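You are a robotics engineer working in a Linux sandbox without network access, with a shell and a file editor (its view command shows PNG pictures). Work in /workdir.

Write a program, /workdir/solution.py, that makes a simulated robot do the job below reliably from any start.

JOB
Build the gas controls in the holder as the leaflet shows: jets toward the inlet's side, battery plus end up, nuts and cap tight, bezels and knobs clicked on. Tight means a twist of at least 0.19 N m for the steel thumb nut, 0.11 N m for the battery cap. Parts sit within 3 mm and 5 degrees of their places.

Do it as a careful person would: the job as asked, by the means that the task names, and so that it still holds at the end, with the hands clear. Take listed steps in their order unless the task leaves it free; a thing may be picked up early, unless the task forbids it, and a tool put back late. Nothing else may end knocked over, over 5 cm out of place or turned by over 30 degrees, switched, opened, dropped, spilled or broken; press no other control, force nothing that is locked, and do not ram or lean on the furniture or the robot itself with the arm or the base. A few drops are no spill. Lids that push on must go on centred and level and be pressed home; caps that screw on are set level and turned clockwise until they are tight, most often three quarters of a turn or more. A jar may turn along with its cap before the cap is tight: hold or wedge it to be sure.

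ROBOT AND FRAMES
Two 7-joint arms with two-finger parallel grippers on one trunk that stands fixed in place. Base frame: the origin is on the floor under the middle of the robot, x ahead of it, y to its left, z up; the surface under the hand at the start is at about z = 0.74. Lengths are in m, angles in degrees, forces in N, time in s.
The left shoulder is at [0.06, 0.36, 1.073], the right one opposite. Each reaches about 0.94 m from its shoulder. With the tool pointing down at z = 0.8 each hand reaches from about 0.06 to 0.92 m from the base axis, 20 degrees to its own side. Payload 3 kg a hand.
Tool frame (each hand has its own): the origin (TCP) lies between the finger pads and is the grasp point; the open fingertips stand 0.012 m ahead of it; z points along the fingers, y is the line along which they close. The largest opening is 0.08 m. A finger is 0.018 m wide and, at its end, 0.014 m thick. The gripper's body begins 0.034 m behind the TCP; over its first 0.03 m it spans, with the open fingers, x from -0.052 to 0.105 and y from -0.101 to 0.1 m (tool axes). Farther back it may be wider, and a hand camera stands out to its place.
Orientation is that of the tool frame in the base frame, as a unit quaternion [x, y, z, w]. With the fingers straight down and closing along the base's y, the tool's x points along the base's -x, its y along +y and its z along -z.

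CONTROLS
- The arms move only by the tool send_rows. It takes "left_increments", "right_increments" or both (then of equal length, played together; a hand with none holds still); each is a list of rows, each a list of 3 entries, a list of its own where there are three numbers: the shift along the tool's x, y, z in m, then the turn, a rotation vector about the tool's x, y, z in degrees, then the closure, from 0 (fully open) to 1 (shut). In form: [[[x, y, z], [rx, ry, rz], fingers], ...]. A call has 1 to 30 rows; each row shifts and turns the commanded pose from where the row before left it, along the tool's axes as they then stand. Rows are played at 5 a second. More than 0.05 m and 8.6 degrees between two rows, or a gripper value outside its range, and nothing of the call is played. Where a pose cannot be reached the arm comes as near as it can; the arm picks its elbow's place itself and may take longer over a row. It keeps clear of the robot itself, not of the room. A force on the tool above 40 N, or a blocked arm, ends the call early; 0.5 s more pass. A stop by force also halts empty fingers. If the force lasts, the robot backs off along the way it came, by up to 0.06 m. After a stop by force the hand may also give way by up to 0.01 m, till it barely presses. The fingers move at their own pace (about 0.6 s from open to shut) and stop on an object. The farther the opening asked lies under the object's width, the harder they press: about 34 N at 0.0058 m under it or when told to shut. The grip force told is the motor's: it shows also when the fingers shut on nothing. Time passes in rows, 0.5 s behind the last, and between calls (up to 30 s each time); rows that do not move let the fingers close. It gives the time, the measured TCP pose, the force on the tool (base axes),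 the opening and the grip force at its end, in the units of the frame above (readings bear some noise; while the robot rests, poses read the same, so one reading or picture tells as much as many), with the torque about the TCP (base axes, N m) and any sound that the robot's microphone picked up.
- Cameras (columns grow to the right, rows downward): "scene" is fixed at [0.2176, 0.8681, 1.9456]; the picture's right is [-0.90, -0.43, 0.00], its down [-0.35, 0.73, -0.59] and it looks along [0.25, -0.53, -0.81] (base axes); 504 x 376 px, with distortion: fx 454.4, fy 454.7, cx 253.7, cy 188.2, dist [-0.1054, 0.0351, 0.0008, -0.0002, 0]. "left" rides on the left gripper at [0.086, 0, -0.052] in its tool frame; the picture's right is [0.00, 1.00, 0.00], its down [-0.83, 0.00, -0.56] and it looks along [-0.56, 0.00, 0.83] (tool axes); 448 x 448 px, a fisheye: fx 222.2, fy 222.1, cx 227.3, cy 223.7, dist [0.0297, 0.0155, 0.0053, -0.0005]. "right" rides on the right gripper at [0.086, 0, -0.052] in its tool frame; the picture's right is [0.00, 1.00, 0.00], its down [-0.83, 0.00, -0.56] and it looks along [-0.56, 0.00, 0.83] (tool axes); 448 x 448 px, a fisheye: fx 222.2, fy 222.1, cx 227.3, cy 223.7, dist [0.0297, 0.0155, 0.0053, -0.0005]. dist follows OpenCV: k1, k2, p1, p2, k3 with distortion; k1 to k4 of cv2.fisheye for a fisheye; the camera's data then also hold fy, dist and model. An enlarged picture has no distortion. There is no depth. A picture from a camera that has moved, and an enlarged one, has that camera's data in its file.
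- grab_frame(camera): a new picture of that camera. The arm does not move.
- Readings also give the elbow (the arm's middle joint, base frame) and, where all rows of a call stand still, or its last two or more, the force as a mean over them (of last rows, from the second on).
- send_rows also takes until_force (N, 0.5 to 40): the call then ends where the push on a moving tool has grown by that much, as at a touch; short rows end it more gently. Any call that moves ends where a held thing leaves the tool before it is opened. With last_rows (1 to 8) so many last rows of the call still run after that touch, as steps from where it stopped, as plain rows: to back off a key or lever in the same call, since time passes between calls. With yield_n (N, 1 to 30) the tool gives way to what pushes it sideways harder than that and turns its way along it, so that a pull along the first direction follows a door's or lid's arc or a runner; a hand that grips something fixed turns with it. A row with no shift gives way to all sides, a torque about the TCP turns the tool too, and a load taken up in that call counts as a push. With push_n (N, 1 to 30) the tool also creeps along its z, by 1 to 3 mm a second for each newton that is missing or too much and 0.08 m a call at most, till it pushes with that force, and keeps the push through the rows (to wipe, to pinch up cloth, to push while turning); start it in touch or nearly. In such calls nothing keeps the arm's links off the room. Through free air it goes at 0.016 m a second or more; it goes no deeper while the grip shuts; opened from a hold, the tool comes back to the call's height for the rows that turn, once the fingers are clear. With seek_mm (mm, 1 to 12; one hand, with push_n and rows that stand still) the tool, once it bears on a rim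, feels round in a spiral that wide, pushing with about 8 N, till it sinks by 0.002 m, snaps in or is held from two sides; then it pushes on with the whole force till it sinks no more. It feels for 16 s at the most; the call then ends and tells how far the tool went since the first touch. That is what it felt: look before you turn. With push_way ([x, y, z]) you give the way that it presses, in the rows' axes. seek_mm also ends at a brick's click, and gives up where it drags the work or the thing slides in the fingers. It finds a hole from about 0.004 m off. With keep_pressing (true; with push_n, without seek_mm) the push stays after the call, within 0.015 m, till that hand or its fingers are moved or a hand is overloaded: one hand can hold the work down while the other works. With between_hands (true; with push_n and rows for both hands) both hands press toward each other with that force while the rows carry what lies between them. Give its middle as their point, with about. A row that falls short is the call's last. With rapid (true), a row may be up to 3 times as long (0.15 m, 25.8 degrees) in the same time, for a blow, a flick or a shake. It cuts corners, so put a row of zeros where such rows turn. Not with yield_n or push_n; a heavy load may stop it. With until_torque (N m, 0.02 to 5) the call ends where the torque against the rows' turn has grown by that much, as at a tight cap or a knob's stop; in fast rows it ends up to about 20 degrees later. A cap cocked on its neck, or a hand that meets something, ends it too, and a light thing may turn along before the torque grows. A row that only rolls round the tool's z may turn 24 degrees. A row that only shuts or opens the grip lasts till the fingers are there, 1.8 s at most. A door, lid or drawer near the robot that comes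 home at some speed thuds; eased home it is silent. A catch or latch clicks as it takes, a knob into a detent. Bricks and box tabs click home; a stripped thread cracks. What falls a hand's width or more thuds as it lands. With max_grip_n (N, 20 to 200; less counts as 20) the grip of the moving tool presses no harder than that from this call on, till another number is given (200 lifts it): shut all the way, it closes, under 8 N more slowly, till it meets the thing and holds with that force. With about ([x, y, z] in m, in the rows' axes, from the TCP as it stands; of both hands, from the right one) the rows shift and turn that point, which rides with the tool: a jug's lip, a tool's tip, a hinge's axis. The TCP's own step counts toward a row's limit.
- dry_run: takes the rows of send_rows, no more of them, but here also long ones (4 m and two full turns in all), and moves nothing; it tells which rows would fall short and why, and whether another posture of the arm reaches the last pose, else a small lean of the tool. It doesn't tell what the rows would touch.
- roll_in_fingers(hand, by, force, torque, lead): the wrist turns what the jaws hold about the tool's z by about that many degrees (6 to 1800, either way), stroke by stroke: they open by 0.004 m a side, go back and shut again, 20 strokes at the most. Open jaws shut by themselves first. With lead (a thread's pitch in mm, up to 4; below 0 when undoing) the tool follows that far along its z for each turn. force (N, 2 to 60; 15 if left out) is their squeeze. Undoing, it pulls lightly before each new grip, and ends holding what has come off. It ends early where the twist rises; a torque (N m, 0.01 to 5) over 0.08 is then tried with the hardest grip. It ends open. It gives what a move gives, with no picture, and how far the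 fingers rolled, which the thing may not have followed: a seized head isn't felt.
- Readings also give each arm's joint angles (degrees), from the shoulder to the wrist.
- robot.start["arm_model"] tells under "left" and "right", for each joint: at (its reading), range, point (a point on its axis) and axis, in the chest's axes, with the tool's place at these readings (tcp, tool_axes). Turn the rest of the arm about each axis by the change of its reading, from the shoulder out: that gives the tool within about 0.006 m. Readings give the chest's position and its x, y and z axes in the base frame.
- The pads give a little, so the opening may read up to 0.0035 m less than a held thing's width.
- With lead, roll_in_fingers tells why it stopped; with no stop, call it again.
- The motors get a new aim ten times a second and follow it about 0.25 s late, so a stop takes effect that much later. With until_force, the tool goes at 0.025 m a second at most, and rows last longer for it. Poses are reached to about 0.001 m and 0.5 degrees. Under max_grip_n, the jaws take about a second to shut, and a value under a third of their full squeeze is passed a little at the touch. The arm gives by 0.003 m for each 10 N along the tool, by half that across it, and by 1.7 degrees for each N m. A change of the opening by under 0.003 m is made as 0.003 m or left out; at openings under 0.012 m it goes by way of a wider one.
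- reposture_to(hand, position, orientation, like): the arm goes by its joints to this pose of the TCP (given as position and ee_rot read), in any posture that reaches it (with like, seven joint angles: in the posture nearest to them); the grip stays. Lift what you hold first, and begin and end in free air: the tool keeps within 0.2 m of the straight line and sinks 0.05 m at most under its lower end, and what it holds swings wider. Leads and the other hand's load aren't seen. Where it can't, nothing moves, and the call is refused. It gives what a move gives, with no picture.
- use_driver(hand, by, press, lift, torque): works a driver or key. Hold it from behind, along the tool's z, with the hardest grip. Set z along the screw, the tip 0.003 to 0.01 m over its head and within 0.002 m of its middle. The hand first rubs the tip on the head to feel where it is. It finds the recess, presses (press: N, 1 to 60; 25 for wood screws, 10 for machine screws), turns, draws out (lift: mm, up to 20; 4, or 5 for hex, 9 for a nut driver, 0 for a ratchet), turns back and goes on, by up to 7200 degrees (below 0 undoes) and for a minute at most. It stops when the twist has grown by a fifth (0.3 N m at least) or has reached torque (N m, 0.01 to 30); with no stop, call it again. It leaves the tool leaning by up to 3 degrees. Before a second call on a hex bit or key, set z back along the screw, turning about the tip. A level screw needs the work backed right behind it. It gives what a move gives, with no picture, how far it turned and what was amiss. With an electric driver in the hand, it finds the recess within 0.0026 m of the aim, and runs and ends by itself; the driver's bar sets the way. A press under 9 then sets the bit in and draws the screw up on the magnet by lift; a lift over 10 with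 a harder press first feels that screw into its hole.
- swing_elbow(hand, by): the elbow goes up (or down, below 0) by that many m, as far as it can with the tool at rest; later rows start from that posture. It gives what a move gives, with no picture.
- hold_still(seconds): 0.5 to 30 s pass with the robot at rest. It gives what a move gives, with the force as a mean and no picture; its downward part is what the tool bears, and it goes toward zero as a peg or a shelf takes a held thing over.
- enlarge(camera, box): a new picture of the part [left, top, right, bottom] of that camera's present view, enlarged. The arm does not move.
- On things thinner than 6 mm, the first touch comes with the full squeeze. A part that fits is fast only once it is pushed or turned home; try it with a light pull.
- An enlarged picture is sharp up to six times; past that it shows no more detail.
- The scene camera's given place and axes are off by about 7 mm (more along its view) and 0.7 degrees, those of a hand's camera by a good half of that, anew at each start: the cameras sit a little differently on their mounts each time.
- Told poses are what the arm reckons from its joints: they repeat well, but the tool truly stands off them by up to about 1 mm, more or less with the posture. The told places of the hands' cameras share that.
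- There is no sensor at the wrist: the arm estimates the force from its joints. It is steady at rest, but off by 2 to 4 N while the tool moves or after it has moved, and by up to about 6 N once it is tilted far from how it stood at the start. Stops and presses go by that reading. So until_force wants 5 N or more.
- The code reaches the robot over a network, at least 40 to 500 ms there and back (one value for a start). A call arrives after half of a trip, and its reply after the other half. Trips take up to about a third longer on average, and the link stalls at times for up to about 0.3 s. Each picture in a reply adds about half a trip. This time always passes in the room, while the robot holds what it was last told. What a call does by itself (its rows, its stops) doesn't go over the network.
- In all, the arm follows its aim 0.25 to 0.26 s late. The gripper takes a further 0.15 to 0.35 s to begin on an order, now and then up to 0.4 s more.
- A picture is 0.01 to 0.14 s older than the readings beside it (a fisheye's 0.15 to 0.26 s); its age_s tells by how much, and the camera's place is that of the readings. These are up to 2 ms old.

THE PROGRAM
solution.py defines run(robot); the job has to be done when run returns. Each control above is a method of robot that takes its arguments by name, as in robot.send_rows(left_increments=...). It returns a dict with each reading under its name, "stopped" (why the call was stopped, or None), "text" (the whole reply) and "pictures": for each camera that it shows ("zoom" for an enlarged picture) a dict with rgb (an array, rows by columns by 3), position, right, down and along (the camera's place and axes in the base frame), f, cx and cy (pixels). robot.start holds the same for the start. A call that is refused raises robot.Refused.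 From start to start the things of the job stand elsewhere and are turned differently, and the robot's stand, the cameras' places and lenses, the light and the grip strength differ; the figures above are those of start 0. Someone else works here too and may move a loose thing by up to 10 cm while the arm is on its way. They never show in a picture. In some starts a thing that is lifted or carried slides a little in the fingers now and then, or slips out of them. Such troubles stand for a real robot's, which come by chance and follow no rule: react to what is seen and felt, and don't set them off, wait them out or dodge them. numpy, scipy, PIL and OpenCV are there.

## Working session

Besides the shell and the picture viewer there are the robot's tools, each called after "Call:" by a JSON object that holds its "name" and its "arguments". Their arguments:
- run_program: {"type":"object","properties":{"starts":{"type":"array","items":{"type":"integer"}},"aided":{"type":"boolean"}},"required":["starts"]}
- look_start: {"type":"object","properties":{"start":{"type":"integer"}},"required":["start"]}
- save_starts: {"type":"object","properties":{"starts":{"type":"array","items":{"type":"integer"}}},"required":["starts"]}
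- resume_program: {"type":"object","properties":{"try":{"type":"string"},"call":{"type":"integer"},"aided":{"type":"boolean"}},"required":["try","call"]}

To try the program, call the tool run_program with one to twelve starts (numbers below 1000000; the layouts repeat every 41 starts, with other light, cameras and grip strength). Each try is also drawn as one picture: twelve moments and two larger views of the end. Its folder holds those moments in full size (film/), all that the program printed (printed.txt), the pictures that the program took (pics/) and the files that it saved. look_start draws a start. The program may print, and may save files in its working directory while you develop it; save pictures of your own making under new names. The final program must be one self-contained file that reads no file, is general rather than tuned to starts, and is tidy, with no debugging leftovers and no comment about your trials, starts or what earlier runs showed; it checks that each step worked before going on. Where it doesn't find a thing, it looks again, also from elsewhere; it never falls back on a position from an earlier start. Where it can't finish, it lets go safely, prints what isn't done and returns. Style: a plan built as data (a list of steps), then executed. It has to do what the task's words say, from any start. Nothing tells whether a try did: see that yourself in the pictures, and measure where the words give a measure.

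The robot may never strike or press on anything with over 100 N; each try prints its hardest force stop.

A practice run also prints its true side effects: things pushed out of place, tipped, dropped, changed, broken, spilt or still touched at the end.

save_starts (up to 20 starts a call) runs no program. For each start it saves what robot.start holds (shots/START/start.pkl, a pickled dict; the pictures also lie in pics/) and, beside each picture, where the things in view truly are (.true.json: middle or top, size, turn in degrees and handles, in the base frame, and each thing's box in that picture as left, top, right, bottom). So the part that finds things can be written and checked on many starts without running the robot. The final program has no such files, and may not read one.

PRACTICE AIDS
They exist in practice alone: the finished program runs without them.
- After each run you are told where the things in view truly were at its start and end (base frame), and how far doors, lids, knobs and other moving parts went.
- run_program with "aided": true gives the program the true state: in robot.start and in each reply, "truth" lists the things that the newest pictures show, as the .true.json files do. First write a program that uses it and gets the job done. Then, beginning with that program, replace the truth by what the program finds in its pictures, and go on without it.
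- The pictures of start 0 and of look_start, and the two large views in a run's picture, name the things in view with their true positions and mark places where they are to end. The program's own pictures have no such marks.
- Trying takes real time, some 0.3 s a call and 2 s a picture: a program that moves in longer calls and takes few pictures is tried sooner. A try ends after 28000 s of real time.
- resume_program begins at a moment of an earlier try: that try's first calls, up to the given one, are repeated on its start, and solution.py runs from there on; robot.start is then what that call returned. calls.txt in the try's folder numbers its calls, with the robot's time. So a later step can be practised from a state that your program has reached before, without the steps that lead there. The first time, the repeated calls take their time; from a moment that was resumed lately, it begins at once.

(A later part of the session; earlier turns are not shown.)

Call:
{"name": "run_program", "arguments": {"starts": [89,100,101,102,103,104,105,106,107,108,109,110]}}

```text
start 89: the program ran to its end; ended at 2127 s after 787 calls; force stops 0; side effects: none; picture: runs/037_start89/film.png
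truly, at the start (base frame, m): gas manifold middle [0.628, 0.174, 0.774], turned -86.0 degrees; control strip middle [0.724, 0.137, 0.762], turned -90.0 degrees; gas valve middle [0.577, 0.642, 0.752], turned -123.0 degrees; gas valve middle [0.727, 0.605, 0.779], turned -97.0 degrees; gas valve middle [0.743, 0.353, 0.771], turned -132.0 degrees; white spacer middle [0.53, 0.208, 0.77], turned -173.0 degrees; white spacer middle [0.57, 0.655, 0.758], turned -133.0 degrees; teal battery middle [0.794, -0.131, 0.765], turned -1.0 degrees; black bezel middle [0.559, -0.072, 0.761], turned 44.0 degrees; small silver knob middle [0.701, -0.089, 0.767], turned 124.0 degrees; black bezel middle [0.443, -0.135, 0.747], turned -69.0 degrees; small silver knob middle [0.626, -0.208, 0.767], turned 164.0 degrees; black bezel middle [0.522, 0.097, 0.759], turned -95.0 degrees; small silver knob middle [0.537, -0.254, 0.767], turned 39.0 degrees; steel thumb nut middle [0.488, 0.427, 0.747], turned -51.0 degrees; steel thumb nut middle [0.49, 0.363, 0.747], turned 146.0 degrees
truly, at the end (base frame, m): gas manifold middle [0.551, 0.138, 0.801], turned -90.0 degrees; control strip middle [0.539, 0.138, 0.827], turned -90.0 degrees; gas valve middle [0.551, 0.082, 0.812], turned -90.0 degrees; gas valve middle [0.552, 0.243, 0.812], turned -90.0 degrees; gas valve middle [0.551, 0.162, 0.812], turned -91.0 degrees; white spacer middle [0.539, -0.023, 0.805], turned -128.0 degrees; white spacer middle [0.539, 0.297, 0.805], turned 104.0 degrees; teal battery middle [0.539, 0.024, 0.835], turned 74.0 degrees; black bezel middle [0.539, 0.163, 0.828], turned 165.0 degrees; small silver knob middle [0.539, 0.162, 0.85], turned -91.0 degrees; black bezel middle [0.539, 0.243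, 0.828], turned -7.0 degrees; small silver knob middle [0.54, 0.243, 0.85], turned -90.0 degrees; black bezel middle [0.538, 0.083, 0.828], turned -96.0 degrees; small silver knob middle [0.539, 0.082, 0.85], turned -88.0 degrees; steel thumb nut middle [0.539, 0.298, 0.833], turned -173.0 degrees; steel thumb nut middle [0.539, -0.022, 0.833], turned -52.0 degrees
built 17 real 2745

start 100: the program ran to its end; ended at 2200 s after 864 calls; force stops 0; side effects: none; picture: runs/037_start100/film.png
truly, at the start (base frame, m): gas manifold middle [0.423, 0.263, 0.774], turned 111.0 degrees; control strip middle [0.794, 0.134, 0.762], turned -88.0 degrees; gas valve middle [0.655, 0.611, 0.779], turned -75.0 degrees; gas valve middle [0.587, 0.107, 0.791], turned -118.0 degrees; gas valve middle [0.782, 0.581, 0.779], turned 129.0 degrees; white spacer middle [0.528, 0.518, 0.747], turned 89.0 degrees; white spacer middle [0.592, 0.265, 0.77], turned -11.0 degrees; teal battery middle [0.667, 0.214, 0.765], turned -132.0 degrees; black bezel middle [0.506, -0.174, 0.751], turned 35.0 degrees; small silver knob middle [0.689, -0.36, 0.76], turned 155.0 degrees; black bezel middle [0.84, -0.155, 0.747], turned -123.0 degrees; small silver knob middle [0.653, 0.042, 0.753], turned 24.0 degrees; black bezel middle [0.578, -0.358, 0.761], turned 103.0 degrees; small silver knob middle [0.736, -0.275, 0.767], turned -22.0 degrees; steel thumb nut middle [0.711, 0.501, 0.761], turned -99.0 degrees; steel thumb nut middle [0.769, 0.44, 0.747], turned 104.0 degrees
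truly, at the end (base frame, m): gas manifold middle [0.601, 0.138, 0.801], turned -90.0 degrees; control strip middle [0.589, 0.138, 0.827], turned -90.0 degrees; gas valve middle [0.601, 0.243, 0.812], turned -90.0 degrees; gas valve middle [0.601, 0.162, 0.812], turned -90.0 degrees; gas valve middle [0.601, 0.083, 0.812], turned -90.0 degrees; white spacer middle [0.589, -0.022, 0.805], turned -15.0 degrees; white spacer middle [0.589, 0.297, 0.805], turned 164.0 degrees; teal battery middle [0.589, 0.024, 0.835], turned 140.0 degrees; black bezel middle [0.589, 0.163, 0.828], turned 119.0 degrees; small silver knob middle [0.589, 0.083, 0.85], turned -90.0 degrees; black bezel middle [0.589, 0.083, 0.828], turned -48.0 degrees; small silver knob middle [0.589, 0.243, 0.85], turned -89.0 degrees; black bezel middle [0.589, 0.243, 0.828], turned -166.0 degrees; small silver knob middle [0.589, 0.162, 0.85], turned -91.0 degrees; steel thumb nut middle [0.589, -0.022, 0.833], turned 94.0 degrees; steel thumb nut middle [0.589, 0.298, 0.833], turned -23.0 degrees
built 17 real 2842 415 spacer 2: the spacer has to be taken another way

start 101: the program ran to its end; ended at 2087 s after 716 calls; force stops 0; side effects: none; picture: runs/037_start101/film.png
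truly, at the start (base frame, m): gas manifold middle [0.644, -0.076, 0.774], turned -95.0 degrees; control strip middle [0.741, -0.077, 0.762], turned -90.0 degrees; gas valve middle [0.485, 0.237, 0.766], turned -85.0 degrees; gas valve middle [0.467, 0.203, 0.766], turned -130.0 degrees; gas valve middle [0.581, 0.244, 0.793], turned -4.0 degrees; white spacer middle [0.644, 0.432, 0.758], turned 123.0 degrees; white spacer middle [0.619, 0.249, 0.772], turned 30.0 degrees; teal battery middle [0.463, -0.096, 0.765], turned -66.0 degrees; black bezel middle [0.751, -0.449, 0.747], turned 75.0 degrees; small silver knob middle [0.728, -0.365, 0.76], turned 53.0 degrees; black bezel middle [0.607, -0.563, 0.747], turned 43.0 degrees; small silver knob middle [0.606, -0.464, 0.767], turned 122.0 degrees; black bezel middle [0.699, -0.529, 0.751], turned 73.0 degrees; small silver knob middle [0.447, -0.228, 0.753], turned -56.0 degrees; steel thumb nut middle [0.687, 0.397, 0.747], turned 169.0 degrees; steel thumb nut middle [0.731, 0.258, 0.747], turned -66.0 degrees
truly, at the end (base frame, m): gas manifold middle [0.551, -0.063, 0.801], turned -90.0 degrees; control strip middle [0.539, -0.064, 0.827], turned -90.0 degrees; gas valve middle [0.551, -0.039, 0.812], turned -90.0 degrees; gas valve middle [0.551, -0.119, 0.812], turned -90.0 degrees; gas valve middle [0.551, 0.041, 0.812], turned -90.0 degrees; white spacer middle [0.539, -0.224, 0.805], turned 18.0 degrees; white spacer middle [0.539, 0.097, 0.805], turned -45.0 degrees; teal battery middle [0.539, -0.178, 0.835], turned -156.0 degrees; black bezel middle [0.539, -0.039, 0.828], turned 173.0 degrees; small silver knob middle [0.539, -0.119, 0.85], turned -90.0 degrees; black bezel middle [0.539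, 0.041, 0.828], turned 166.0 degrees; small silver knob middle [0.539, -0.039, 0.85], turned -89.0 degrees; black bezel middle [0.538, -0.119, 0.828], turned -108.0 degrees; small silver knob middle [0.539, 0.041, 0.85], turned -91.0 degrees; steel thumb nut middle [0.539, 0.097, 0.833], turned 109.0 degrees; steel thumb nut middle [0.539, -0.223, 0.833], turned 165.0 degrees
built 17 real 2697

start 102: the program ran to its end; ended at 2028 s after 679 calls; force stops 0; side effects: none; picture: runs/037_start102/film.png
truly, at the start (base frame, m): gas manifold middle [0.734, 0.078, 0.774], turned -94.0 degrees; control strip middle [0.837, 0.089, 0.762], turned -88.0 degrees; gas valve middle [0.765, 0.427, 0.793], turned 139.0 degrees; gas valve middle [0.544, 0.184, 0.779], turned 148.0 degrees; gas valve middle [0.836, 0.551, 0.779], turned -55.0 degrees; white spacer middle [0.73, 0.334, 0.772], turned -43.0 degrees; white spacer middle [0.584, 0.432, 0.758], turned 156.0 degrees; teal battery middle [0.528, -0.097, 0.765], turned -171.0 degrees; black bezel middle [0.723, -0.146, 0.761], turned 114.0 degrees; small silver knob middle [0.883, -0.252, 0.753], turned -42.0 degrees; black bezel middle [0.536, -0.318, 0.747], turned 154.0 degrees; small silver knob middle [0.628, 0.06, 0.765], turned -59.0 degrees; black bezel middle [0.677, -0.392, 0.747], turned -92.0 degrees; small silver knob middle [0.805, -0.201, 0.767], turned -142.0 degrees; steel thumb nut middle [0.829, 0.466, 0.747], turned 126.0 degrees; steel thumb nut middle [0.846, 0.335, 0.747], turned -16.0 degrees
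truly, at the end (base frame, m): gas manifold middle [0.651, 0.088, 0.801], turned -90.0 degrees; control strip middle [0.639, 0.088, 0.827], turned -90.0 degrees; gas valve middle [0.652, 0.032, 0.812], turned -90.0 degrees; gas valve middle [0.652, 0.112, 0.812], turned -90.0 degrees; gas valve middle [0.652, 0.192, 0.812], turned -90.0 degrees; white spacer middle [0.64, 0.248, 0.805], turned -131.0 degrees; white spacer middle [0.639, -0.073, 0.805], turned 52.0 degrees; teal battery middle [0.639, -0.027, 0.835], turned -114.0 degrees; black bezel middle [0.639, 0.113, 0.828], turned -155.0 degrees; small silver knob middle [0.64, 0.032, 0.85], turned -91.0 degrees; black bezel middle [0.64, 0.193, 0.828], turned -117.0 degrees; small silver knob middle [0.64, 0.112, 0.85], turned -91.0 degrees; black bezel middle [0.639, 0.033, 0.828], turned -73.0 degrees; small silver knob middle [0.64, 0.192, 0.85], turned -91.0 degrees; steel thumb nut middle [0.639, 0.248, 0.833], turned 11.0 degrees; steel thumb nut middle [0.639, -0.072, 0.833], turned -132.0 degrees
built 17 real 2586

start 103: the program ran to its end; ended at 2269 s after 791 calls; force stops 0; side effects: none; picture: runs/037_start103/film.png
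truly, at the start (base frame, m): gas manifold middle [0.621, 0.113, 0.774], turned -96.0 degrees; control strip middle [0.732, 0.069, 0.762], turned -87.0 degrees; gas valve middle [0.459, 0.392, 0.779], turned -150.0 degrees; gas valve middle [0.448, 0.156, 0.752], turned -11.0 degrees; gas valve middle [0.75, 0.482, 0.779], turned 144.0 degrees; white spacer middle [0.716, 0.444, 0.747], turned 96.0 degrees; white spacer middle [0.722, 0.297, 0.758], turned 91.0 degrees; teal battery middle [0.622, -0.428, 0.765], turned -17.0 degrees; black bezel middle [0.473, 0.081, 0.747], turned 74.0 degrees; small silver knob middle [0.737, -0.185, 0.753], turned -123.0 degrees; black bezel middle [0.526, -0.001, 0.759], turned 114.0 degrees; small silver knob middle [0.468, -0.213, 0.753], turned 164.0 degrees; black bezel middle [0.486, -0.348, 0.754], turned -63.0 degrees; small silver knob middle [0.697, -0.359, 0.767], turned -144.0 degrees; steel thumb nut middle [0.623, 0.376, 0.761], turned -77.0 degrees; steel thumb nut middle [0.437, 0.212, 0.747], turned 39.0 degrees
truly, at the end (base frame, m): gas manifold middle [0.551, 0.087, 0.801], turned -90.0 degrees; control strip middle [0.538, 0.087, 0.827], turned -90.0 degrees; gas valve middle [0.552, 0.192, 0.812], turned -90.0 degrees; gas valve middle [0.551, 0.032, 0.812], turned -90.0 degrees; gas valve middle [0.552, 0.112, 0.812], turned -90.0 degrees; white spacer middle [0.539, -0.073, 0.805], turned -20.0 degrees; white spacer middle [0.539, 0.247, 0.805], turned -1.0 degrees; black bezel middle [0.538, 0.032, 0.828], turned 1.0 degrees; small silver knob middle [0.54, 0.112, 0.85], turned -91.0 degrees; black bezel middle [0.538, 0.192, 0.828], turned 174.0 degrees; small silver knob middle [0.539, 0.032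, 0.85], turned -89.0 degrees; black bezel middle [0.538, 0.112, 0.828], turned 34.0 degrees; small silver knob middle [0.54, 0.192, 0.85], turned -92.0 degrees; steel thumb nut middle [0.539, 0.247, 0.833], turned 170.0 degrees; steel thumb nut middle [0.539, -0.073, 0.833], turned 85.0 degrees; battery cap middle [0.538, -0.027, 0.855], turned 36.0 degrees
built 17 real 2772 342 spacer 2: the spacer has to be taken another way

start 104: the program ran to its end; ended at 2005 s after 759 calls; force stops 0; side effects: none; picture: runs/037_start104/film.png
truly, at the start (base frame, m): gas manifold middle [0.65, -0.058, 0.774], turned -89.0 degrees; control strip middle [0.747, -0.048, 0.762], turned -93.0 degrees; gas valve middle [0.587, 0.447, 0.779], turned 0.0 degrees; gas valve middle [0.549, -0.031, 0.791], turned 150.0 degrees; gas valve middle [0.468, 0.081, 0.779], turned 117.0 degrees; white spacer middle [0.454, 0.356, 0.772], turned -137.0 degrees; white spacer middle [0.665, 0.421, 0.758], turned 168.0 degrees; teal battery middle [0.336, -0.084, 0.765], turned -135.0 degrees; black bezel middle [0.481, -0.293, 0.751], turned 115.0 degrees; small silver knob middle [0.512, -0.125, 0.765], turned 21.0 degrees; black bezel middle [0.578, -0.571, 0.747], turned -43.0 degrees; small silver knob middle [0.472, -0.45, 0.761], turned -133.0 degrees; black bezel middle [0.696, -0.29, 0.761], turned -64.0 degrees; small silver knob middle [0.621, -0.348, 0.767], turned -118.0 degrees; steel thumb nut middle [0.369, 0.208, 0.752], turned 118.0 degrees; steel thumb nut middle [0.55, 0.175, 0.75], turned -152.0 degrees
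truly, at the end (base frame, m): gas manifold middle [0.551, -0.063, 0.801], turned -90.0 degrees; control strip middle [0.54, -0.063, 0.827], turned -90.0 degrees; gas valve middle [0.551, -0.038, 0.812], turned -90.0 degrees; gas valve middle [0.551, 0.043, 0.812], turned -90.0 degrees; gas valve middle [0.552, -0.118, 0.812], turned -90.0 degrees; white spacer middle [0.539, 0.098, 0.805], turned 132.0 degrees; white spacer middle [0.54, -0.222, 0.805], turned 76.0 degrees; teal battery middle [0.54, -0.176, 0.835], turned -166.0 degrees; black bezel middle [0.54, -0.118, 0.828], turned 33.0 degrees; small silver knob middle [0.539, -0.038, 0.85], turned -88.0 degrees; black bezel middle [0.54, -0.038, 0.828], turned 66.0 degrees; small silver knob middle [0.54, -0.118, 0.85], turned -91.0 degrees; black bezel middle [0.54, 0.042, 0.828], turned -21.0 degrees; small silver knob middle [0.539, 0.043, 0.85], turned -91.0 degrees; steel thumb nut middle [0.539, -0.223, 0.833], turned 92.0 degrees; steel thumb nut middle [0.539, 0.097, 0.833], turned -169.0 degrees
built 17 real 2758

start 105: the program ran to its end; ended at 2434 s after 875 calls; force stops 0; side effects: none; picture: runs/037_start105/film.png
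truly, at the start (base frame, m): gas manifold middle [0.632, -0.067, 0.774], turned -96.0 degrees; control strip middle [0.719, -0.045, 0.762], turned -91.0 degrees; gas valve middle [0.788, 0.319, 0.752], turned 0.0 degrees; gas valve middle [0.558, 0.36, 0.793], turned -74.0 degrees; gas valve middle [0.544, 0.274, 0.793], turned 69.0 degrees; white spacer middle [0.541, 0.064, 0.77], turned 155.0 degrees; white spacer middle [0.463, 0.299, 0.758], turned 128.0 degrees; teal battery middle [0.389, -0.555, 0.765], turned 127.0 degrees; black bezel middle [0.442, -0.305, 0.747], turned -8.0 degrees; small silver knob middle [0.68, -0.556, 0.753], turned 92.0 degrees; black bezel middle [0.678, -0.377, 0.761], turned -112.0 degrees; small silver knob middle [0.726, -0.285, 0.76], turned 56.0 degrees; black bezel middle [0.769, -0.445, 0.747], turned 157.0 degrees; small silver knob middle [0.541, -0.148, 0.765], turned -123.0 degrees; steel thumb nut middle [0.449, 0.231, 0.747], turned -78.0 degrees; steel thumb nut middle [0.472, -0.071, 0.747], turned -67.0 degrees
truly, at the end (base frame, m): gas manifold middle [0.551, -0.063, 0.801], turned -90.0 degrees; control strip middle [0.539, -0.064, 0.827], turned -90.0 degrees; gas valve middle [0.551, -0.118, 0.812], turned -90.0 degrees; gas valve middle [0.551, 0.042, 0.812], turned -90.0 degrees; gas valve middle [0.552, -0.038, 0.812], turned -90.0 degrees; white spacer middle [0.54, -0.223, 0.805], turned 169.0 degrees; white spacer middle [0.539, 0.098, 0.805], turned 159.0 degrees; black bezel middle [0.539, -0.039, 0.828], turned -18.0 degrees; small silver knob middle [0.54, -0.038, 0.85], turned -90.0 degrees; black bezel middle [0.54, 0.041, 0.828], turned -20.0 degrees; small silver knob middle [0.539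, -0.118, 0.85], turned -91.0 degrees; black bezel middle [0.539, -0.119, 0.828], turned -110.0 degrees; small silver knob middle [0.539, 0.042, 0.85], turned -90.0 degrees; steel thumb nut middle [0.539, 0.097, 0.833], turned -80.0 degrees; steel thumb nut middle [0.539, -0.223, 0.833], turned 80.0 degrees; battery cap middle [0.539, -0.178, 0.855], turned 28.0 degrees
built 17 real 2949 318 valve 3: it slipped out of the right hand; 548 battery: it slipped out of the right hand; 782 knob 2: it slipped out of the right hand

start 106: the program ran to its end; ended at 889 s after 361 calls; force stops 0; side effects: none; picture: runs/037_start106/film.png
truly, at the start (base frame, m): gas manifold middle [0.695, -0.06, 0.774], turned 89.0 degrees; control strip middle [0.779, -0.071, 0.762], turned -92.0 degrees; gas valve middle [0.533, 0.299, 0.779], turned -159.0 degrees; gas valve middle [0.598, 0.413, 0.779], turned 39.0 degrees; gas valve middle [0.692, 0.132, 0.752], turned 113.0 degrees; white spacer middle [0.725, 0.136, 0.758], turned -163.0 degrees; white spacer middle [0.548, 0.406, 0.758], turned 64.0 degrees; teal battery middle [0.794, -0.427, 0.765], turned -136.0 degrees; black bezel middle [0.54, -0.15, 0.75], turned -44.0 degrees; small silver knob middle [0.666, -0.077, 0.759], turned -83.0 degrees; black bezel middle [0.775, -0.303, 0.751], turned 120.0 degrees; small silver knob middle [0.669, -0.44, 0.767], turned 156.0 degrees; black bezel middle [0.534, -0.47, 0.751], turned -108.0 degrees; small silver knob middle [0.531, -0.546, 0.753], turned -179.0 degrees; steel thumb nut middle [0.766, 0.373, 0.752], turned 94.0 degrees; steel thumb nut middle [0.541, 0.052, 0.747], turned -132.0 degrees
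truly, at the end (base frame, m): gas manifold middle [0.601, -0.064, 0.801], turned -90.0 degrees; control strip middle [0.779, -0.071, 0.762], turned -92.0 degrees; gas valve middle [0.602, 0.041, 0.812], turned -90.0 degrees; gas valve middle [0.601, -0.039, 0.812], turned -90.0 degrees; gas valve middle [0.691, 0.126, 0.752], turned 106.0 degrees; white spacer middle [0.725, 0.136, 0.758], turned -163.0 degrees; white spacer middle [0.548, 0.406, 0.758], turned 64.0 degrees; teal battery middle [0.794, -0.427, 0.765], turned -136.0 degrees; black bezel middle [0.54, -0.15, 0.75], turned -44.0 degrees; small silver knob middle [0.666, -0.077, 0.759], turned -83.0 degrees; black bezel middle [0.775, -0.303, 0.751], turned 120.0 degrees; small silver knob middle [0.669, -0.44, 0.767], turned 156.0 degrees; black bezel middle [0.534, -0.47, 0.751], turned -108.0 degrees; small silver knob middle [0.531, -0.546, 0.753], turned -179.0 degrees; steel thumb nut middle [0.766, 0.373, 0.752], turned 94.0 degrees; steel thumb nut middle [0.379, 0.158, 0.747], turned -76.0 degrees
Traceback (most recent call last):
  File "solution.py", line 1104, in home_in
    raise Blocked(f"the {self.hand} hand met something")
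<run_path>.Blocked: the right hand met something

During handling of the above exception, another exception occurred:

Traceback (most recent call last):
  File "solution.py", line 2542, in g
    if len(DEV['troubles']) - DEV['base'] >= 8: raise SystemError('too many troubles')
                                                ^^^^^^^^^^^^^^^^^^^^^^^^^^^^^^^^^^^^^^
SystemError: too many troubles
built 3 real 1572 159 manifold: the left hand met something; 168 manifold: the left hand met something; 178 manifold: the left hand met something; 301 valve 3: the left hand met something; 309 valve 3: the left hand met something; 317 valve 3: the left hand met something; 325 valve 3: the left hand met something; 334 valve 3: the left hand met something; 342 valve 3: the left hand met something; 352 valve 3: the right hand met something; 361 valve 3: the right hand met something

start 107: the program ran to its end; ended at 2348 s after 910 calls; force stops 0; side effects: none; picture: runs/037_start107/film.png
truly, at the start (base frame, m): gas manifold middle [0.79, -0.013, 0.774], turned -93.0 degrees; control strip middle [0.892, -0.017, 0.762], turned -94.0 degrees; gas valve middle [0.61, 0.14, 0.779], turned -146.0 degrees; gas valve middle [0.62, 0.006, 0.779], turned 111.0 degrees; gas valve middle [0.636, 0.223, 0.793], turned -117.0 degrees; white spacer middle [0.877, 0.328, 0.758], turned -95.0 degrees; white spacer middle [0.682, 0.038, 0.77], turned -129.0 degrees; teal battery middle [0.591, -0.07, 0.765], turned -23.0 degrees; black bezel middle [0.599, -0.177, 0.747], turned 42.0 degrees; small silver knob middle [0.752, -0.221, 0.762], turned 18.0 degrees; black bezel middle [0.875, -0.397, 0.751], turned -27.0 degrees; small silver knob middle [0.619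, -0.413, 0.753], turned 103.0 degrees; black bezel middle [0.904, -0.303, 0.747], turned 97.0 degrees; small silver knob middle [0.622, -0.306, 0.753], turned 4.0 degrees; steel thumb nut middle [0.734, 0.487, 0.747], turned 174.0 degrees; steel thumb nut middle [0.579, 0.277, 0.752], turned -88.0 degrees
truly, at the end (base frame, m): gas manifold middle [0.701, -0.013, 0.801], turned -90.0 degrees; control strip middle [0.689, -0.013, 0.827], turned -90.0 degrees; gas valve middle [0.702, 0.012, 0.812], turned -90.0 degrees; gas valve middle [0.702, -0.069, 0.812], turned -90.0 degrees; gas valve middle [0.702, 0.092, 0.812], turned -90.0 degrees; white spacer middle [0.69, 0.147, 0.805], turned -162.0 degrees; white spacer middle [0.689, -0.173, 0.805], turned 128.0 degrees; teal battery middle [0.689, -0.127, 0.835], turned -98.0 degrees; black bezel middle [0.69, 0.092, 0.828], turned 116.0 degrees; small silver knob middle [0.69, -0.069, 0.85], turned -91.0 degrees; black bezel middle [0.689, -0.068, 0.828], turned -78.0 degrees; small silver knob middle [0.69, 0.092, 0.85], turned -88.0 degrees; black bezel middle [0.69, 0.012, 0.828], turned 34.0 degrees; small silver knob middle [0.69, 0.012, 0.85], turned -91.0 degrees; steel thumb nut middle [0.689, 0.147, 0.833], turned 50.0 degrees; steel thumb nut middle [0.689, -0.173, 0.833], turned 20.0 degrees
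built 17 real 3216 275 spacer 1: it slipped out of the left hand; 338 spacer 1: it slipped out of the left hand; 516 nut 2: it slipped out of the right hand

start 108: the program ran to its end; ended at 2156 s after 757 calls; force stops 0; side effects: none; picture: runs/037_start108/film.png
truly, at the start (base frame, m): gas manifold middle [0.691, -0.013, 0.774], turned -90.0 degrees; control strip middle [0.778, -0.015, 0.762], turned -93.0 degrees; gas valve middle [0.496, 0.282, 0.779], turned -11.0 degrees; gas valve middle [0.625, 0.479, 0.779], turned 124.0 degrees; gas valve middle [0.565, -0.068, 0.791], turned -172.0 degrees; white spacer middle [0.541, 0.35, 0.758], turned 95.0 degrees; white spacer middle [0.501, 0.362, 0.758], turned 49.0 degrees; teal battery middle [0.394, -0.215, 0.765], turned 57.0 degrees; black bezel middle [0.697, -0.249, 0.761], turned 74.0 degrees; small silver knob middle [0.623, -0.15, 0.765], turned -76.0 degrees; black bezel middle [0.784, -0.281, 0.747], turned 81.0 degrees; small silver knob middle [0.772, -0.445, 0.762], turned -105.0 degrees; black bezel middle [0.595, -0.513, 0.747], turned -120.0 degrees; small silver knob middle [0.698, -0.486, 0.753], turned 127.0 degrees; steel thumb nut middle [0.851, 0.305, 0.761], turned 81.0 degrees; steel thumb nut middle [0.555, 0.071, 0.759], turned -58.0 degrees
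truly, at the end (base frame, m): gas manifold middle [0.601, -0.012, 0.801], turned -90.0 degrees; control strip middle [0.588, -0.013, 0.827], turned -90.0 degrees; gas valve middle [0.601, 0.093, 0.812], turned -90.0 degrees; gas valve middle [0.601, -0.068, 0.812], turned -90.0 degrees; gas valve middle [0.601, 0.013, 0.812], turned -90.0 degrees; white spacer middle [0.589, -0.172, 0.805], turned 5.0 degrees; white spacer middle [0.589, 0.148, 0.805], turned -44.0 degrees; teal battery middle [0.588, -0.127, 0.835], turned 28.0 degrees; black bezel middle [0.588, 0.092, 0.828], turned 152.0 degrees; small silver knob middle [0.589, 0.013, 0.85], turned -91.0 degrees; black bezel middle [0.588, 0.012, 0.828], turned 171.0 degrees; small silver knob middle [0.589, -0.068, 0.85], turned -91.0 degrees; black bezel middle [0.588, -0.068, 0.828], turned -15.0 degrees; small silver knob middle [0.589, 0.093, 0.85], turned -91.0 degrees; steel thumb nut middle [0.589, 0.148, 0.833], turned -29.0 degrees; steel thumb nut middle [0.589, -0.172, 0.833], turned -143.0 degrees
built 17 real 2762 269 valve 2: the valve has to be taken another way

start 109: the program ran to its end; ended at 2414 s after 926 calls; force stops 0; side effects: none; picture: runs/037_start109/film.png
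truly, at the start (base frame, m): gas manifold middle [0.535, 0.16, 0.774], turned 99.0 degrees; control strip middle [0.876, 0.053, 0.762], turned -88.0 degrees; gas valve middle [0.776, 0.247, 0.779], turned 102.0 degrees; gas valve middle [0.813, 0.579, 0.779], turned 35.0 degrees; gas valve middle [0.938, 0.336, 0.779], turned -178.0 degrees; white spacer middle [0.644, 0.231, 0.758], turned -38.0 degrees; white spacer middle [0.805, 0.353, 0.772], turned -110.0 degrees; teal battery middle [0.77, -0.122, 0.765], turned -49.0 degrees; black bezel middle [0.75, -0.368, 0.761], turned 120.0 degrees; small silver knob middle [0.79, -0.05, 0.753], turned 60.0 degrees; black bezel middle [0.64, -0.052, 0.75], turned -32.0 degrees; small silver knob middle [0.926, -0.241, 0.753], turned -150.0 degrees; black bezel middle [0.584, -0.253, 0.747], turned -44.0 degrees; small silver knob middle [0.667, -0.366, 0.767], turned 143.0 degrees; steel thumb nut middle [0.613, 0.499, 0.747], turned -47.0 degrees; steel thumb nut middle [0.742, 0.067, 0.747], turned -178.0 degrees
truly, at the end (base frame, m): gas manifold middle [0.701, 0.087, 0.801], turned -90.0 degrees; control strip middle [0.689, 0.086, 0.827], turned -90.0 degrees; gas valve middle [0.701, 0.032, 0.812], turned -90.0 degrees; gas valve middle [0.701, 0.111, 0.812], turned -91.0 degrees; white spacer middle [0.69, -0.074, 0.805], turned 53.0 degrees; white spacer middle [0.69, 0.246, 0.805], turned 104.0 degrees; teal battery middle [0.689, -0.029, 0.835], turned 46.0 degrees; black bezel middle [0.689, 0.031, 0.828], turned -148.0 degrees; small silver knob middle [0.69, 0.192, 0.85], turned -91.0 degrees; black bezel middle [0.69, 0.191, 0.828], turned -43.0 degrees; small silver knob middle [0.689, 0.032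, 0.85], turned -90.0 degrees; black bezel middle [0.69, 0.111, 0.828], turned 31.0 degrees; small silver knob middle [0.689, 0.111, 0.85], turned -89.0 degrees; steel thumb nut middle [0.689, 0.247, 0.833], turned 179.0 degrees; steel thumb nut middle [0.689, -0.073, 0.833], turned 101.0 degrees; battery cap middle [0.689, -0.028, 0.855], turned -15.0 degrees
built 17 real 3020 214 valve 1: it slipped out of the left hand; 568 nut 2: it slipped out of the left hand

start 110: the program ran to its end; ended at 2423 s after 911 calls; force stops 0; side effects: none; picture: runs/037_start110/film.png
truly, at the start (base frame, m): gas manifold middle [0.79, 0.075, 0.774], turned -93.0 degrees; control strip middle [0.885, 0.049, 0.762], turned -95.0 degrees; gas valve middle [0.613, 0.344, 0.779], turned 55.0 degrees; gas valve middle [0.613, 0.428, 0.779], turned -85.0 degrees; gas valve middle [0.831, 0.504, 0.779], turned -32.0 degrees; white spacer middle [0.663, 0.351, 0.772], turned -109.0 degrees; white spacer middle [0.862, 0.351, 0.758], turned 147.0 degrees; teal battery middle [0.944, -0.258, 0.765], turned 135.0 degrees; black bezel middle [0.701, 0.117, 0.759], turned 40.0 degrees; small silver knob middle [0.659, -0.449, 0.753], turned -17.0 degrees; black bezel middle [0.768, -0.458, 0.747], turned -151.0 degrees; small silver knob middle [0.875, -0.229, 0.761], turned -17.0 degrees; black bezel middle [0.786, -0.384, 0.761], turned -5.0 degrees; small silver knob middle [0.654, -0.316, 0.767], turned 151.0 degrees; steel thumb nut middle [0.639, 0.483, 0.752], turned -119.0 degrees; steel thumb nut middle [0.744, 0.537, 0.747], turned 43.0 degrees
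truly, at the end (base frame, m): gas manifold middle [0.701, 0.037, 0.801], turned -90.0 degrees; control strip middle [0.689, 0.037, 0.827], turned -90.0 degrees; gas valve middle [0.702, -0.018, 0.812], turned -90.0 degrees; gas valve middle [0.702, 0.143, 0.812], turned -90.0 degrees; white spacer middle [0.69, 0.198, 0.805], turned 143.0 degrees; white spacer middle [0.689, -0.123, 0.805], turned 145.0 degrees; teal battery middle [0.688, -0.077, 0.835], turned 12.0 degrees; black bezel middle [0.689, 0.142, 0.828], turned -48.0 degrees; small silver knob middle [0.69, 0.063, 0.85], turned -91.0 degrees; black bezel middle [0.689, -0.018, 0.828], turned -16.0 degrees; small silver knob middle [0.69, -0.018, 0.85], turned -92.0 degrees; black bezel middle [0.689, 0.062, 0.828], turned 84.0 degrees; small silver knob middle [0.69, 0.143, 0.85], turned -90.0 degrees; steel thumb nut middle [0.689, -0.123, 0.833], turned 42.0 degrees; steel thumb nut middle [0.689, 0.197, 0.833], turned -84.0 degrees; battery cap middle [0.688, -0.077, 0.855], turned -134.0 degrees
built 17 real 2998 272 spacer 1: it slipped out of the left hand; 472 nut 2: it slipped out of the left hand; 571 battery: the battery has to be taken another way; 582 battery: it slipped out of the right hand
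```

```bash
cd /workdir && cat /tmp/s1.txt; cut -c1-220 runs/037_start106/full.txt | head -150
```

```text
spacer 2: it slipped out of the left hand
528 send_rows 0.10309850009572497
533 send_rows 1.0309815667151287
knob 2: it slipped out of the left hand
The gas controls are built.
777 777 1.0309815667151287 168.54070854187012
missing []
holder [ 0.588  -0.0632  0.7596] tilt 0 yaw -90
strip [ 0.7785 -0.071   0.7606] tilt 0 yaw -92
leaflet [0.9864 0.0002 0.8708] tilt 0 yaw -87
manifold [ 0.6941 -0.0601  0.7723] tilt 0 yaw 89
board with pegs [0.6533 0.272  0.7523] tilt 0 yaw -90
plain board [ 0.6529 -0.3979  0.7453] tilt 0 yaw -90
valve [0.5966 0.413  0.7788] tilt 0 yaw 39
valve [0.5324 0.2989 0.7789] tilt 0 yaw -159
nut [0.7654 0.3724 0.7514] tilt 90 yaw 99
valve [0.6912 0.132  0.7523] tilt 90 yaw -167
spacer [0.7254 0.1415 0.7592] tilt 19 yaw -119
nut [0.5404 0.0523 0.7473] tilt 0 yaw -175
cap [ 0.4935 -0.3671  0.7525] tilt 0 yaw 0
bezel [ 0.5392 -0.1498  0.7494] tilt 17 yaw 123
knob [ 0.6651 -0.0767  0.7586] tilt 88 yaw 96
bezel [ 0.7732 -0.3031  0.7501] tilt 19 yaw 1
knob [ 0.6681 -0.44    0.7667] tilt 0 yaw 156
battery [ 0.7931 -0.4273  0.7652] tilt 0 yaw 0
knob [ 0.5297 -0.5461  0.7532] tilt 0 yaw -178
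bezel [ 0.5324 -0.47    0.7506] tilt 21 yaw 0
spacer [0.5474 0.4059 0.7576] tilt 0 yaw 0
MARK 150 t 890
== 150 relocate valve left cost 21.3 from [0.691 0.132 0.752] tilt 90 hold [-10.   0.  -5.] slant 130.0 yaw 108 lean 40 -> [0.397 0.035 0.762] yaw -42 lean 40
154 measure valve [0.6918 0.1317 0.7515] tilt 89.9 sup 0.44 like 0.97 [1.1  0.59 0.38] mm [ 0.27 -0.17  1.1 ] deg
159 TROUBLE ['advance', '<genexpr>', 'relocate', 'take', 'grip', 'home_in']
manifold: the left hand met something
MARK 159 t 939
== 159 relocate valve left cost 24.0 from [0.692 0.132 0.751] tilt 90 hold [-10.   0.  -5.] slant 120.0 yaw 107 lean 30 -> [0.397 0.035 0.762] yaw -43 lean 30
163 measure valve [0.6915 0.1298 0.7513] tilt 90.6 sup 0.43 like 0.99 [-0.19 -0.22  1.5 ] mm [ 1.45  0.68 -0.29] deg
168 TROUBLE ['advance', '<genexpr>', 'relocate', 'take', 'grip', 'home_in']
manifold: the left hand met something
MARK 168 t 976
== 168 relocate valve left cost 29.7 from [0.692 0.13  0.751] tilt 91 hold [-10.    0.   -5.1] slant 120.0 yaw 106 lean 29 -> [ 0.457 -0.025  0.762] yaw -44 lean 29
172 measure valve [0.6912 0.1277 0.7512] tilt 91.1 sup 0.44 like 0.99 [-0.08  0.18  1.42] mm [2.3  0.56 0.07] deg
178 TROUBLE ['advance', '<genexpr>', 'relocate', 'take', 'grip', 'home_in']
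manifold: the left hand met something
MARK 178 t 1010
== 178 relocate nut right cost 6.1 from [0.54  0.052 0.747] tilt 0 hold [-0.   0.  17.5] slant 10.0 yaw 5 lean 10 -> [0.378 0.157 0.758] yaw 60 lean 10
184 measure nut [0.5396 0.0517 0.7469] tilt 1.6 sup 0.63 like 0.94 [ 0.71  0.78 -0.42] mm [1.45 0.62 0.12] deg
188 grasp right err [-0.87  0.47 -0.31] mm [ 0.1   0.45 -0.22] deg
192 load gap 23.7 sup 0.82 d [ 1.23  0.24 -0.9 ] [-0.2  -0.01  0.15]
200 measure nut [0.3783 0.157  0.7462] tilt 0.4 sup 0.67 like 0.93 [-0.13  0.11 -1.31] mm [ 0.37  0.23 -0.02] deg
MARK 200 t 1102
== 200 fit manifold right cost 5.1 from [ 0.694 -0.06   0.772] tilt 0 hold [15.  0. 19.] slant 10 yaw 89 lean 10 -> [ 0.588 -0.078  0.785] yaw -90 lean 10
208 aim [-0.16 -0.5   0.54] mm [0.   0.   0.01] deg sup 0.50
212 measure manifold [ 0.6939 -0.0605  0.773 ] tilt 0.1 sup 0.59 like 0.97 [-0.36  0.13  0.65] mm [-0.09 -0.06  0.03] deg
216 grasp right err [-0.7   0.13  0.27] mm [ 0.19 -0.02  0.06] deg
220 load gap 19.9 sup 0.67 d [0.16 0.11 1.06] [-0.24 -0.54 -0.14]
224 load gap 19.9 sup 0.83 d [0.05 0.04 0.01] [0.15 0.   0.02]
228 entry at [ 0.36  0.64 16.87] F [-0.7  2.6 -3.2] T [-0.47 -0.14  0.05] gap 0.0199 []
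229 press at [ 0.56 -0.26  0.07] F [-1.2  0.7 -3.6] T [-0.02 -0.18  0.16] gap 0.0199 ['stop 15 (right hand): fo']
235 measure manifold [ 0.6006 -0.0631  0.7996] tilt 2.6 sup 0.70 like 1.00 [ 0.11 -0.54 -0.06] mm [-2.64 -0.04 -0.1 ] deg
MARK 235 t 1204
235 placed manifold [ 0.12  0.35 -0.08] mm [ 0.   0.  -0.1] deg
MARK 235 t 1204
== 235 fit valve 1 left cost 0.5 from [0.532 0.299 0.779] tilt 0 hold [ 0.8  0.  42. ] slant 0 yaw -69 lean 0 -> [0.588 0.041 0.828] yaw -0 lean 0
241 aim [0.26 0.35 0.28] mm [0. 0. 0.] deg sup 0.73
245 measure valve [0.5325 0.2992 0.7794] tilt 0.2 sup 0.58 like 0.98 [-0.22 -0.18  0.46] mm [ 0.19 -0.01 -0.27] deg
249 grasp left err [ 0.42 -0.88  0.28] mm [0.06 0.09 0.18] deg
253 load gap 6.3 sup 0.66 d [ 0.03 -0.04  0.46] [ 0.   -0.15 -0.17]
257 entry at [ 0.    0.08 14.9 ] F [ 0.3 -0.9 -0.4] T [ 0.12  0.08 -0.02] gap 0.0063 []
258 press at [ 0.9  -0.02  1.2 ] F [-1.2 -0.8  0.3] T [ 0.04 -0.1   0.07] gap 0.0063 ['stop 14 (left hand): for']
264 measure valve [0.6006 0.0416 0.8118] tilt 0.2 sup 0.63 like 0.95 [-0.02  0.3   1.08] mm [-0.14 -0.08 -0.31] deg
MARK 264 t 1268
264 placed valve 1 [-0.06  0.35  1.11] mm [ 0.    0.   -0.27] deg
MARK 264 t 1268
== 264 fit valve 2 left cost 1.1 from [0.597 0.413 0.779] tilt 0 hold [ 0.8  0.  42. ] slant 0 yaw -51 lean 0 -> [ 0.588 -0.039  0.828] yaw 180 lean 0
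270 aim [-0.18  0.25  0.6 ] mm [0. 0. 0.] deg sup 0.75
274 measure valve [0.5969 0.4133 0.779 ] tilt 0.3 sup 0.58 like 0.98 [ 0.39 -0.1   0.22] mm [-0.3   0.02 -0.02] deg
278 grasp left err [ 0.33 -0.21  0.81] mm [0.46 0.16 0.16] deg
282 load gap 6.3 sup 0.54 d [ 0.47 -0.02  0.09] [-0.04 -0.44  0.15]
286 entry at [-0.01  0.15 15.5 ] F [-0.3 -0.1 -1.6] T [-0.12  0.09 -0.03] gap 0.0063 []
287 press at [ 0.19 -0.45 -0.1 ] F [-0.4  0.8  0.5] T [-0.19  0.02  0.04] gap 0.0063 ['stop 14 (left hand): for']
293 measure valve [ 0.6003 -0.0385  0.8115] tilt 0.3 sup 0.58 like 0.84 [ 0.37 -0.21  0.24] mm [-0.23 -0.12  0.52] deg
MARK 293 t 1342
293 placed valve 2 [ 0.3  -0.15  0.16] mm [-0.   -0.    0.42] deg
MARK 293 t 1342
== 293 relocate valve left cost 13.3 from [0.691 0.128 0.751] tilt 91 hold [-5.5  0.  -5.1] slant -100.0 yaw -77 lean 9 -> [ 0.359 -0.14   0.758] yaw -47 lean 9
297 measure valve [0.6905 0.1265 0.752 ] tilt 89.8 sup 0.48 like 0.94 [-0.18 -0.23  0.72] mm [ 1.74 -1.37  0.16] deg
301 TROUBLE ['advance', '<genexpr>', 'relocate', 'take', 'grip', 'home_in']
valve 3: the left hand met something
MARK 301 t 1383
== 301 relocate valve left cost 13.1 from [0.691 0.126 0.752] tilt 90 hold [-5.5  0.  -5. ] slant 100.0 yaw 102 lean 10 -> [ 0.396 -0.026  0.758] yaw -48 lean 10
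305 measure valve [0.6908 0.1265 0.7519] tilt 89.8 sup 0.46 like 0.98 [0.03 0.23 0.03] mm [0.03 0.09 0.07] deg
309 TROUBLE ['advance', '<genexpr>', 'relocate', 'take', 'grip', 'home_in']
valve 3: the left hand met something
MARK 309 t 1435
== 309 relocate valve left cost 14.1 from [0.691 0.126 0.752] tilt 90 hold [-5.5  0.  -5. ] slant -90.0 yaw -78 lean 0 -> [ 0.419 -0.02   0.758] yaw -48 lean 0
313 measure valve [0.6905 0.1266 0.7521] tilt 90.1 sup 0.51 like 0.95 [-0.33 -0.19 -0.2 ] mm [-0.01  0.22 -0.24] deg
317 TROUBLE ['advance', '<genexpr>', 'relocate', 'take', 'grip', 'home_in']
valve 3: the left hand met something
MARK 317 t 1463
== 317 relocate valve left cost 16.2 from [0.691 0.127 0.752] tilt 90 hold [-5.5  0.  -5. ] slant 100.0 yaw 102 lean 10 -> [ 0.396 -0.026  0.758] yaw -48 lean 10
321 measure valve [0.6909 0.1262 0.7519] tilt 89.8 sup 0.44 like 0.97 [0.31 0.29 0.43] mm [ 0.05 -0.24  0.26] deg
325 TROUBLE ['advance', '<genexpr>', 'relocate', 'take', 'grip', 'home_in']
valve 3: the left hand met something
MARK 325 t 1485
== 325 relocate valve left cost 23.0 from [0.691 0.126 0.752] tilt 90 hold [-5.5  0.  -5. ] slant -90.0 yaw -79 lean 0 -> [ 0.419 -0.02   0.758] yaw -49 lean 0
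329 measure valve [0.6907 0.1266 0.7522] tilt 90.1 sup 0.50 like 0.95 [-0.41 -0.14 -0.35] mm [-0.11  0.28 -0.28] deg
334 TROUBLE ['advance', '<genexpr>', 'relocate', 'take', 'grip', 'home_in']
valve 3: the left hand met something
MARK 334 t 1508
== 334 relocate valve left cost 25.2 from [0.691 0.127 0.752] tilt 90 hold [-5.5  0.  -5. ] slant 100.0 yaw 102 lean 10 -> [ 0.396 -0.026  0.758] yaw -48 lean 10
338 measure valve [0.6909 0.1264 0.7522] tilt 89.9 sup 0.48 like 0.96 [0.14 0.14 0.25] mm [ 0.04 -0.16  0.32] deg
342 TROUBLE ['advance', '<genexpr>', 'relocate', 'take', 'grip', 'home_in']
valve 3: the left hand met something
MARK 342 t 1529
== 342 relocate valve right cost 12.0 from [0.691 0.126 0.752] tilt 90 hold [-8.  0. -5.] slant 90.0 yaw 102 lean 0 -> [ 0.381 -0.064  0.76 ] yaw 42 lean 0
348 measure valve [0.6902 0.1258 0.7512] tilt 90.3 sup 0.51 like 0.98 [ 0.94 -0.8   0.39] mm [0.02 0.32 0.36] deg
352 TROUBLE ['advance', '<genexpr>', 'relocate', 'take', 'grip', 'home_in']
valve 3: the right hand met something
MARK 352 t 1554
== 352 relocate valve right cost 15.0 from [0.69  0.126 0.751] tilt 90 hold [-8.  0. -5.] slant 90.0 yaw 102 lean 0 -> [ 0.381 -0.064  0.76 ] yaw 42 lean 0
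356 measure valve [0.6902 0.1259 0.751 ] tilt 90.3 sup 0.50 like 0.95 [ 0.12  0.04 -0.11] mm [-0.01  0.07  0.04] deg
361 TROUBLE ['advance', '<genexpr>', 'relocate', 'take', 'grip', 'home_in']
Traceback (most recent call last):
  File "solution.py", line 2539, in g
    try: return f(*a)
                ~^^^^
  File "solution.py", line 2157, in advance
    if not any(self.relocate(thing, lambda moved: any(fittings(moved, self.others(thing)))) for thing in spares):
           ~~~^^^^^^^^^^^^^^^^^^^^^^^^^^^^^^^^^^^^^^^^^^^^^^^^^^^^^^^^^^^^^^^^^^^^^^^^^^^^^^^^^^^^^^^^^^^^^^^^^^
  File "solution.py", line 2157, in <genexpr>
    if not any(self.relocate(thing, lambda moved: any(fittings(moved, self.others(thing)))) for thing in spares):
               ~~~~~~~~~~~~~^^^^^^^^^^^^^^^^^^^^^^^^^^^^^^^^^^^^^^^^^^^^^^^^^^^^^^^^^^^^^^^
  File "solution.py", line 1936, in relocate
    self.take(transfer.arm, transfer.hold)
    ~~~~~~~~~^^^^^^^^^^^^^^^^^^^^^^^^^^^^^
  File "solution.py", line 1868, in take
    tool = self.grip(arm, hold)
  File "solution.py", line 1852, in grip
    arm.home_in(tool, tool[:3, 2])
    ~~~~~~~~~~~^^^^^^^^^^^^^^^^^^^
  File "solution.py", line 1104, in home_in
    raise Blocked(f"the {self.hand} hand met something")
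<run_path>.Blocked: the right hand met something

During handling of the above exception, another exception occurred:

Traceback (most recent call last):
  File "solution.py", line 2558, in run
    if not b.carry_out(step):
           ~~~~~~~~~~~^^^^^^
  File "solution.py", line 2121, in carry_out
    self.advance(step)
    ~~~~~~~~~~~~^^^^^^
  File "solution.py", line 2542, in g
    if len(DEV['troubles']) - DEV['base'] >= 8: raise SystemError('too many troubles')
                                                ^^^^^^^^^^^^^^^^^^^^^^^^^^^^^^^^^^^^^^
```

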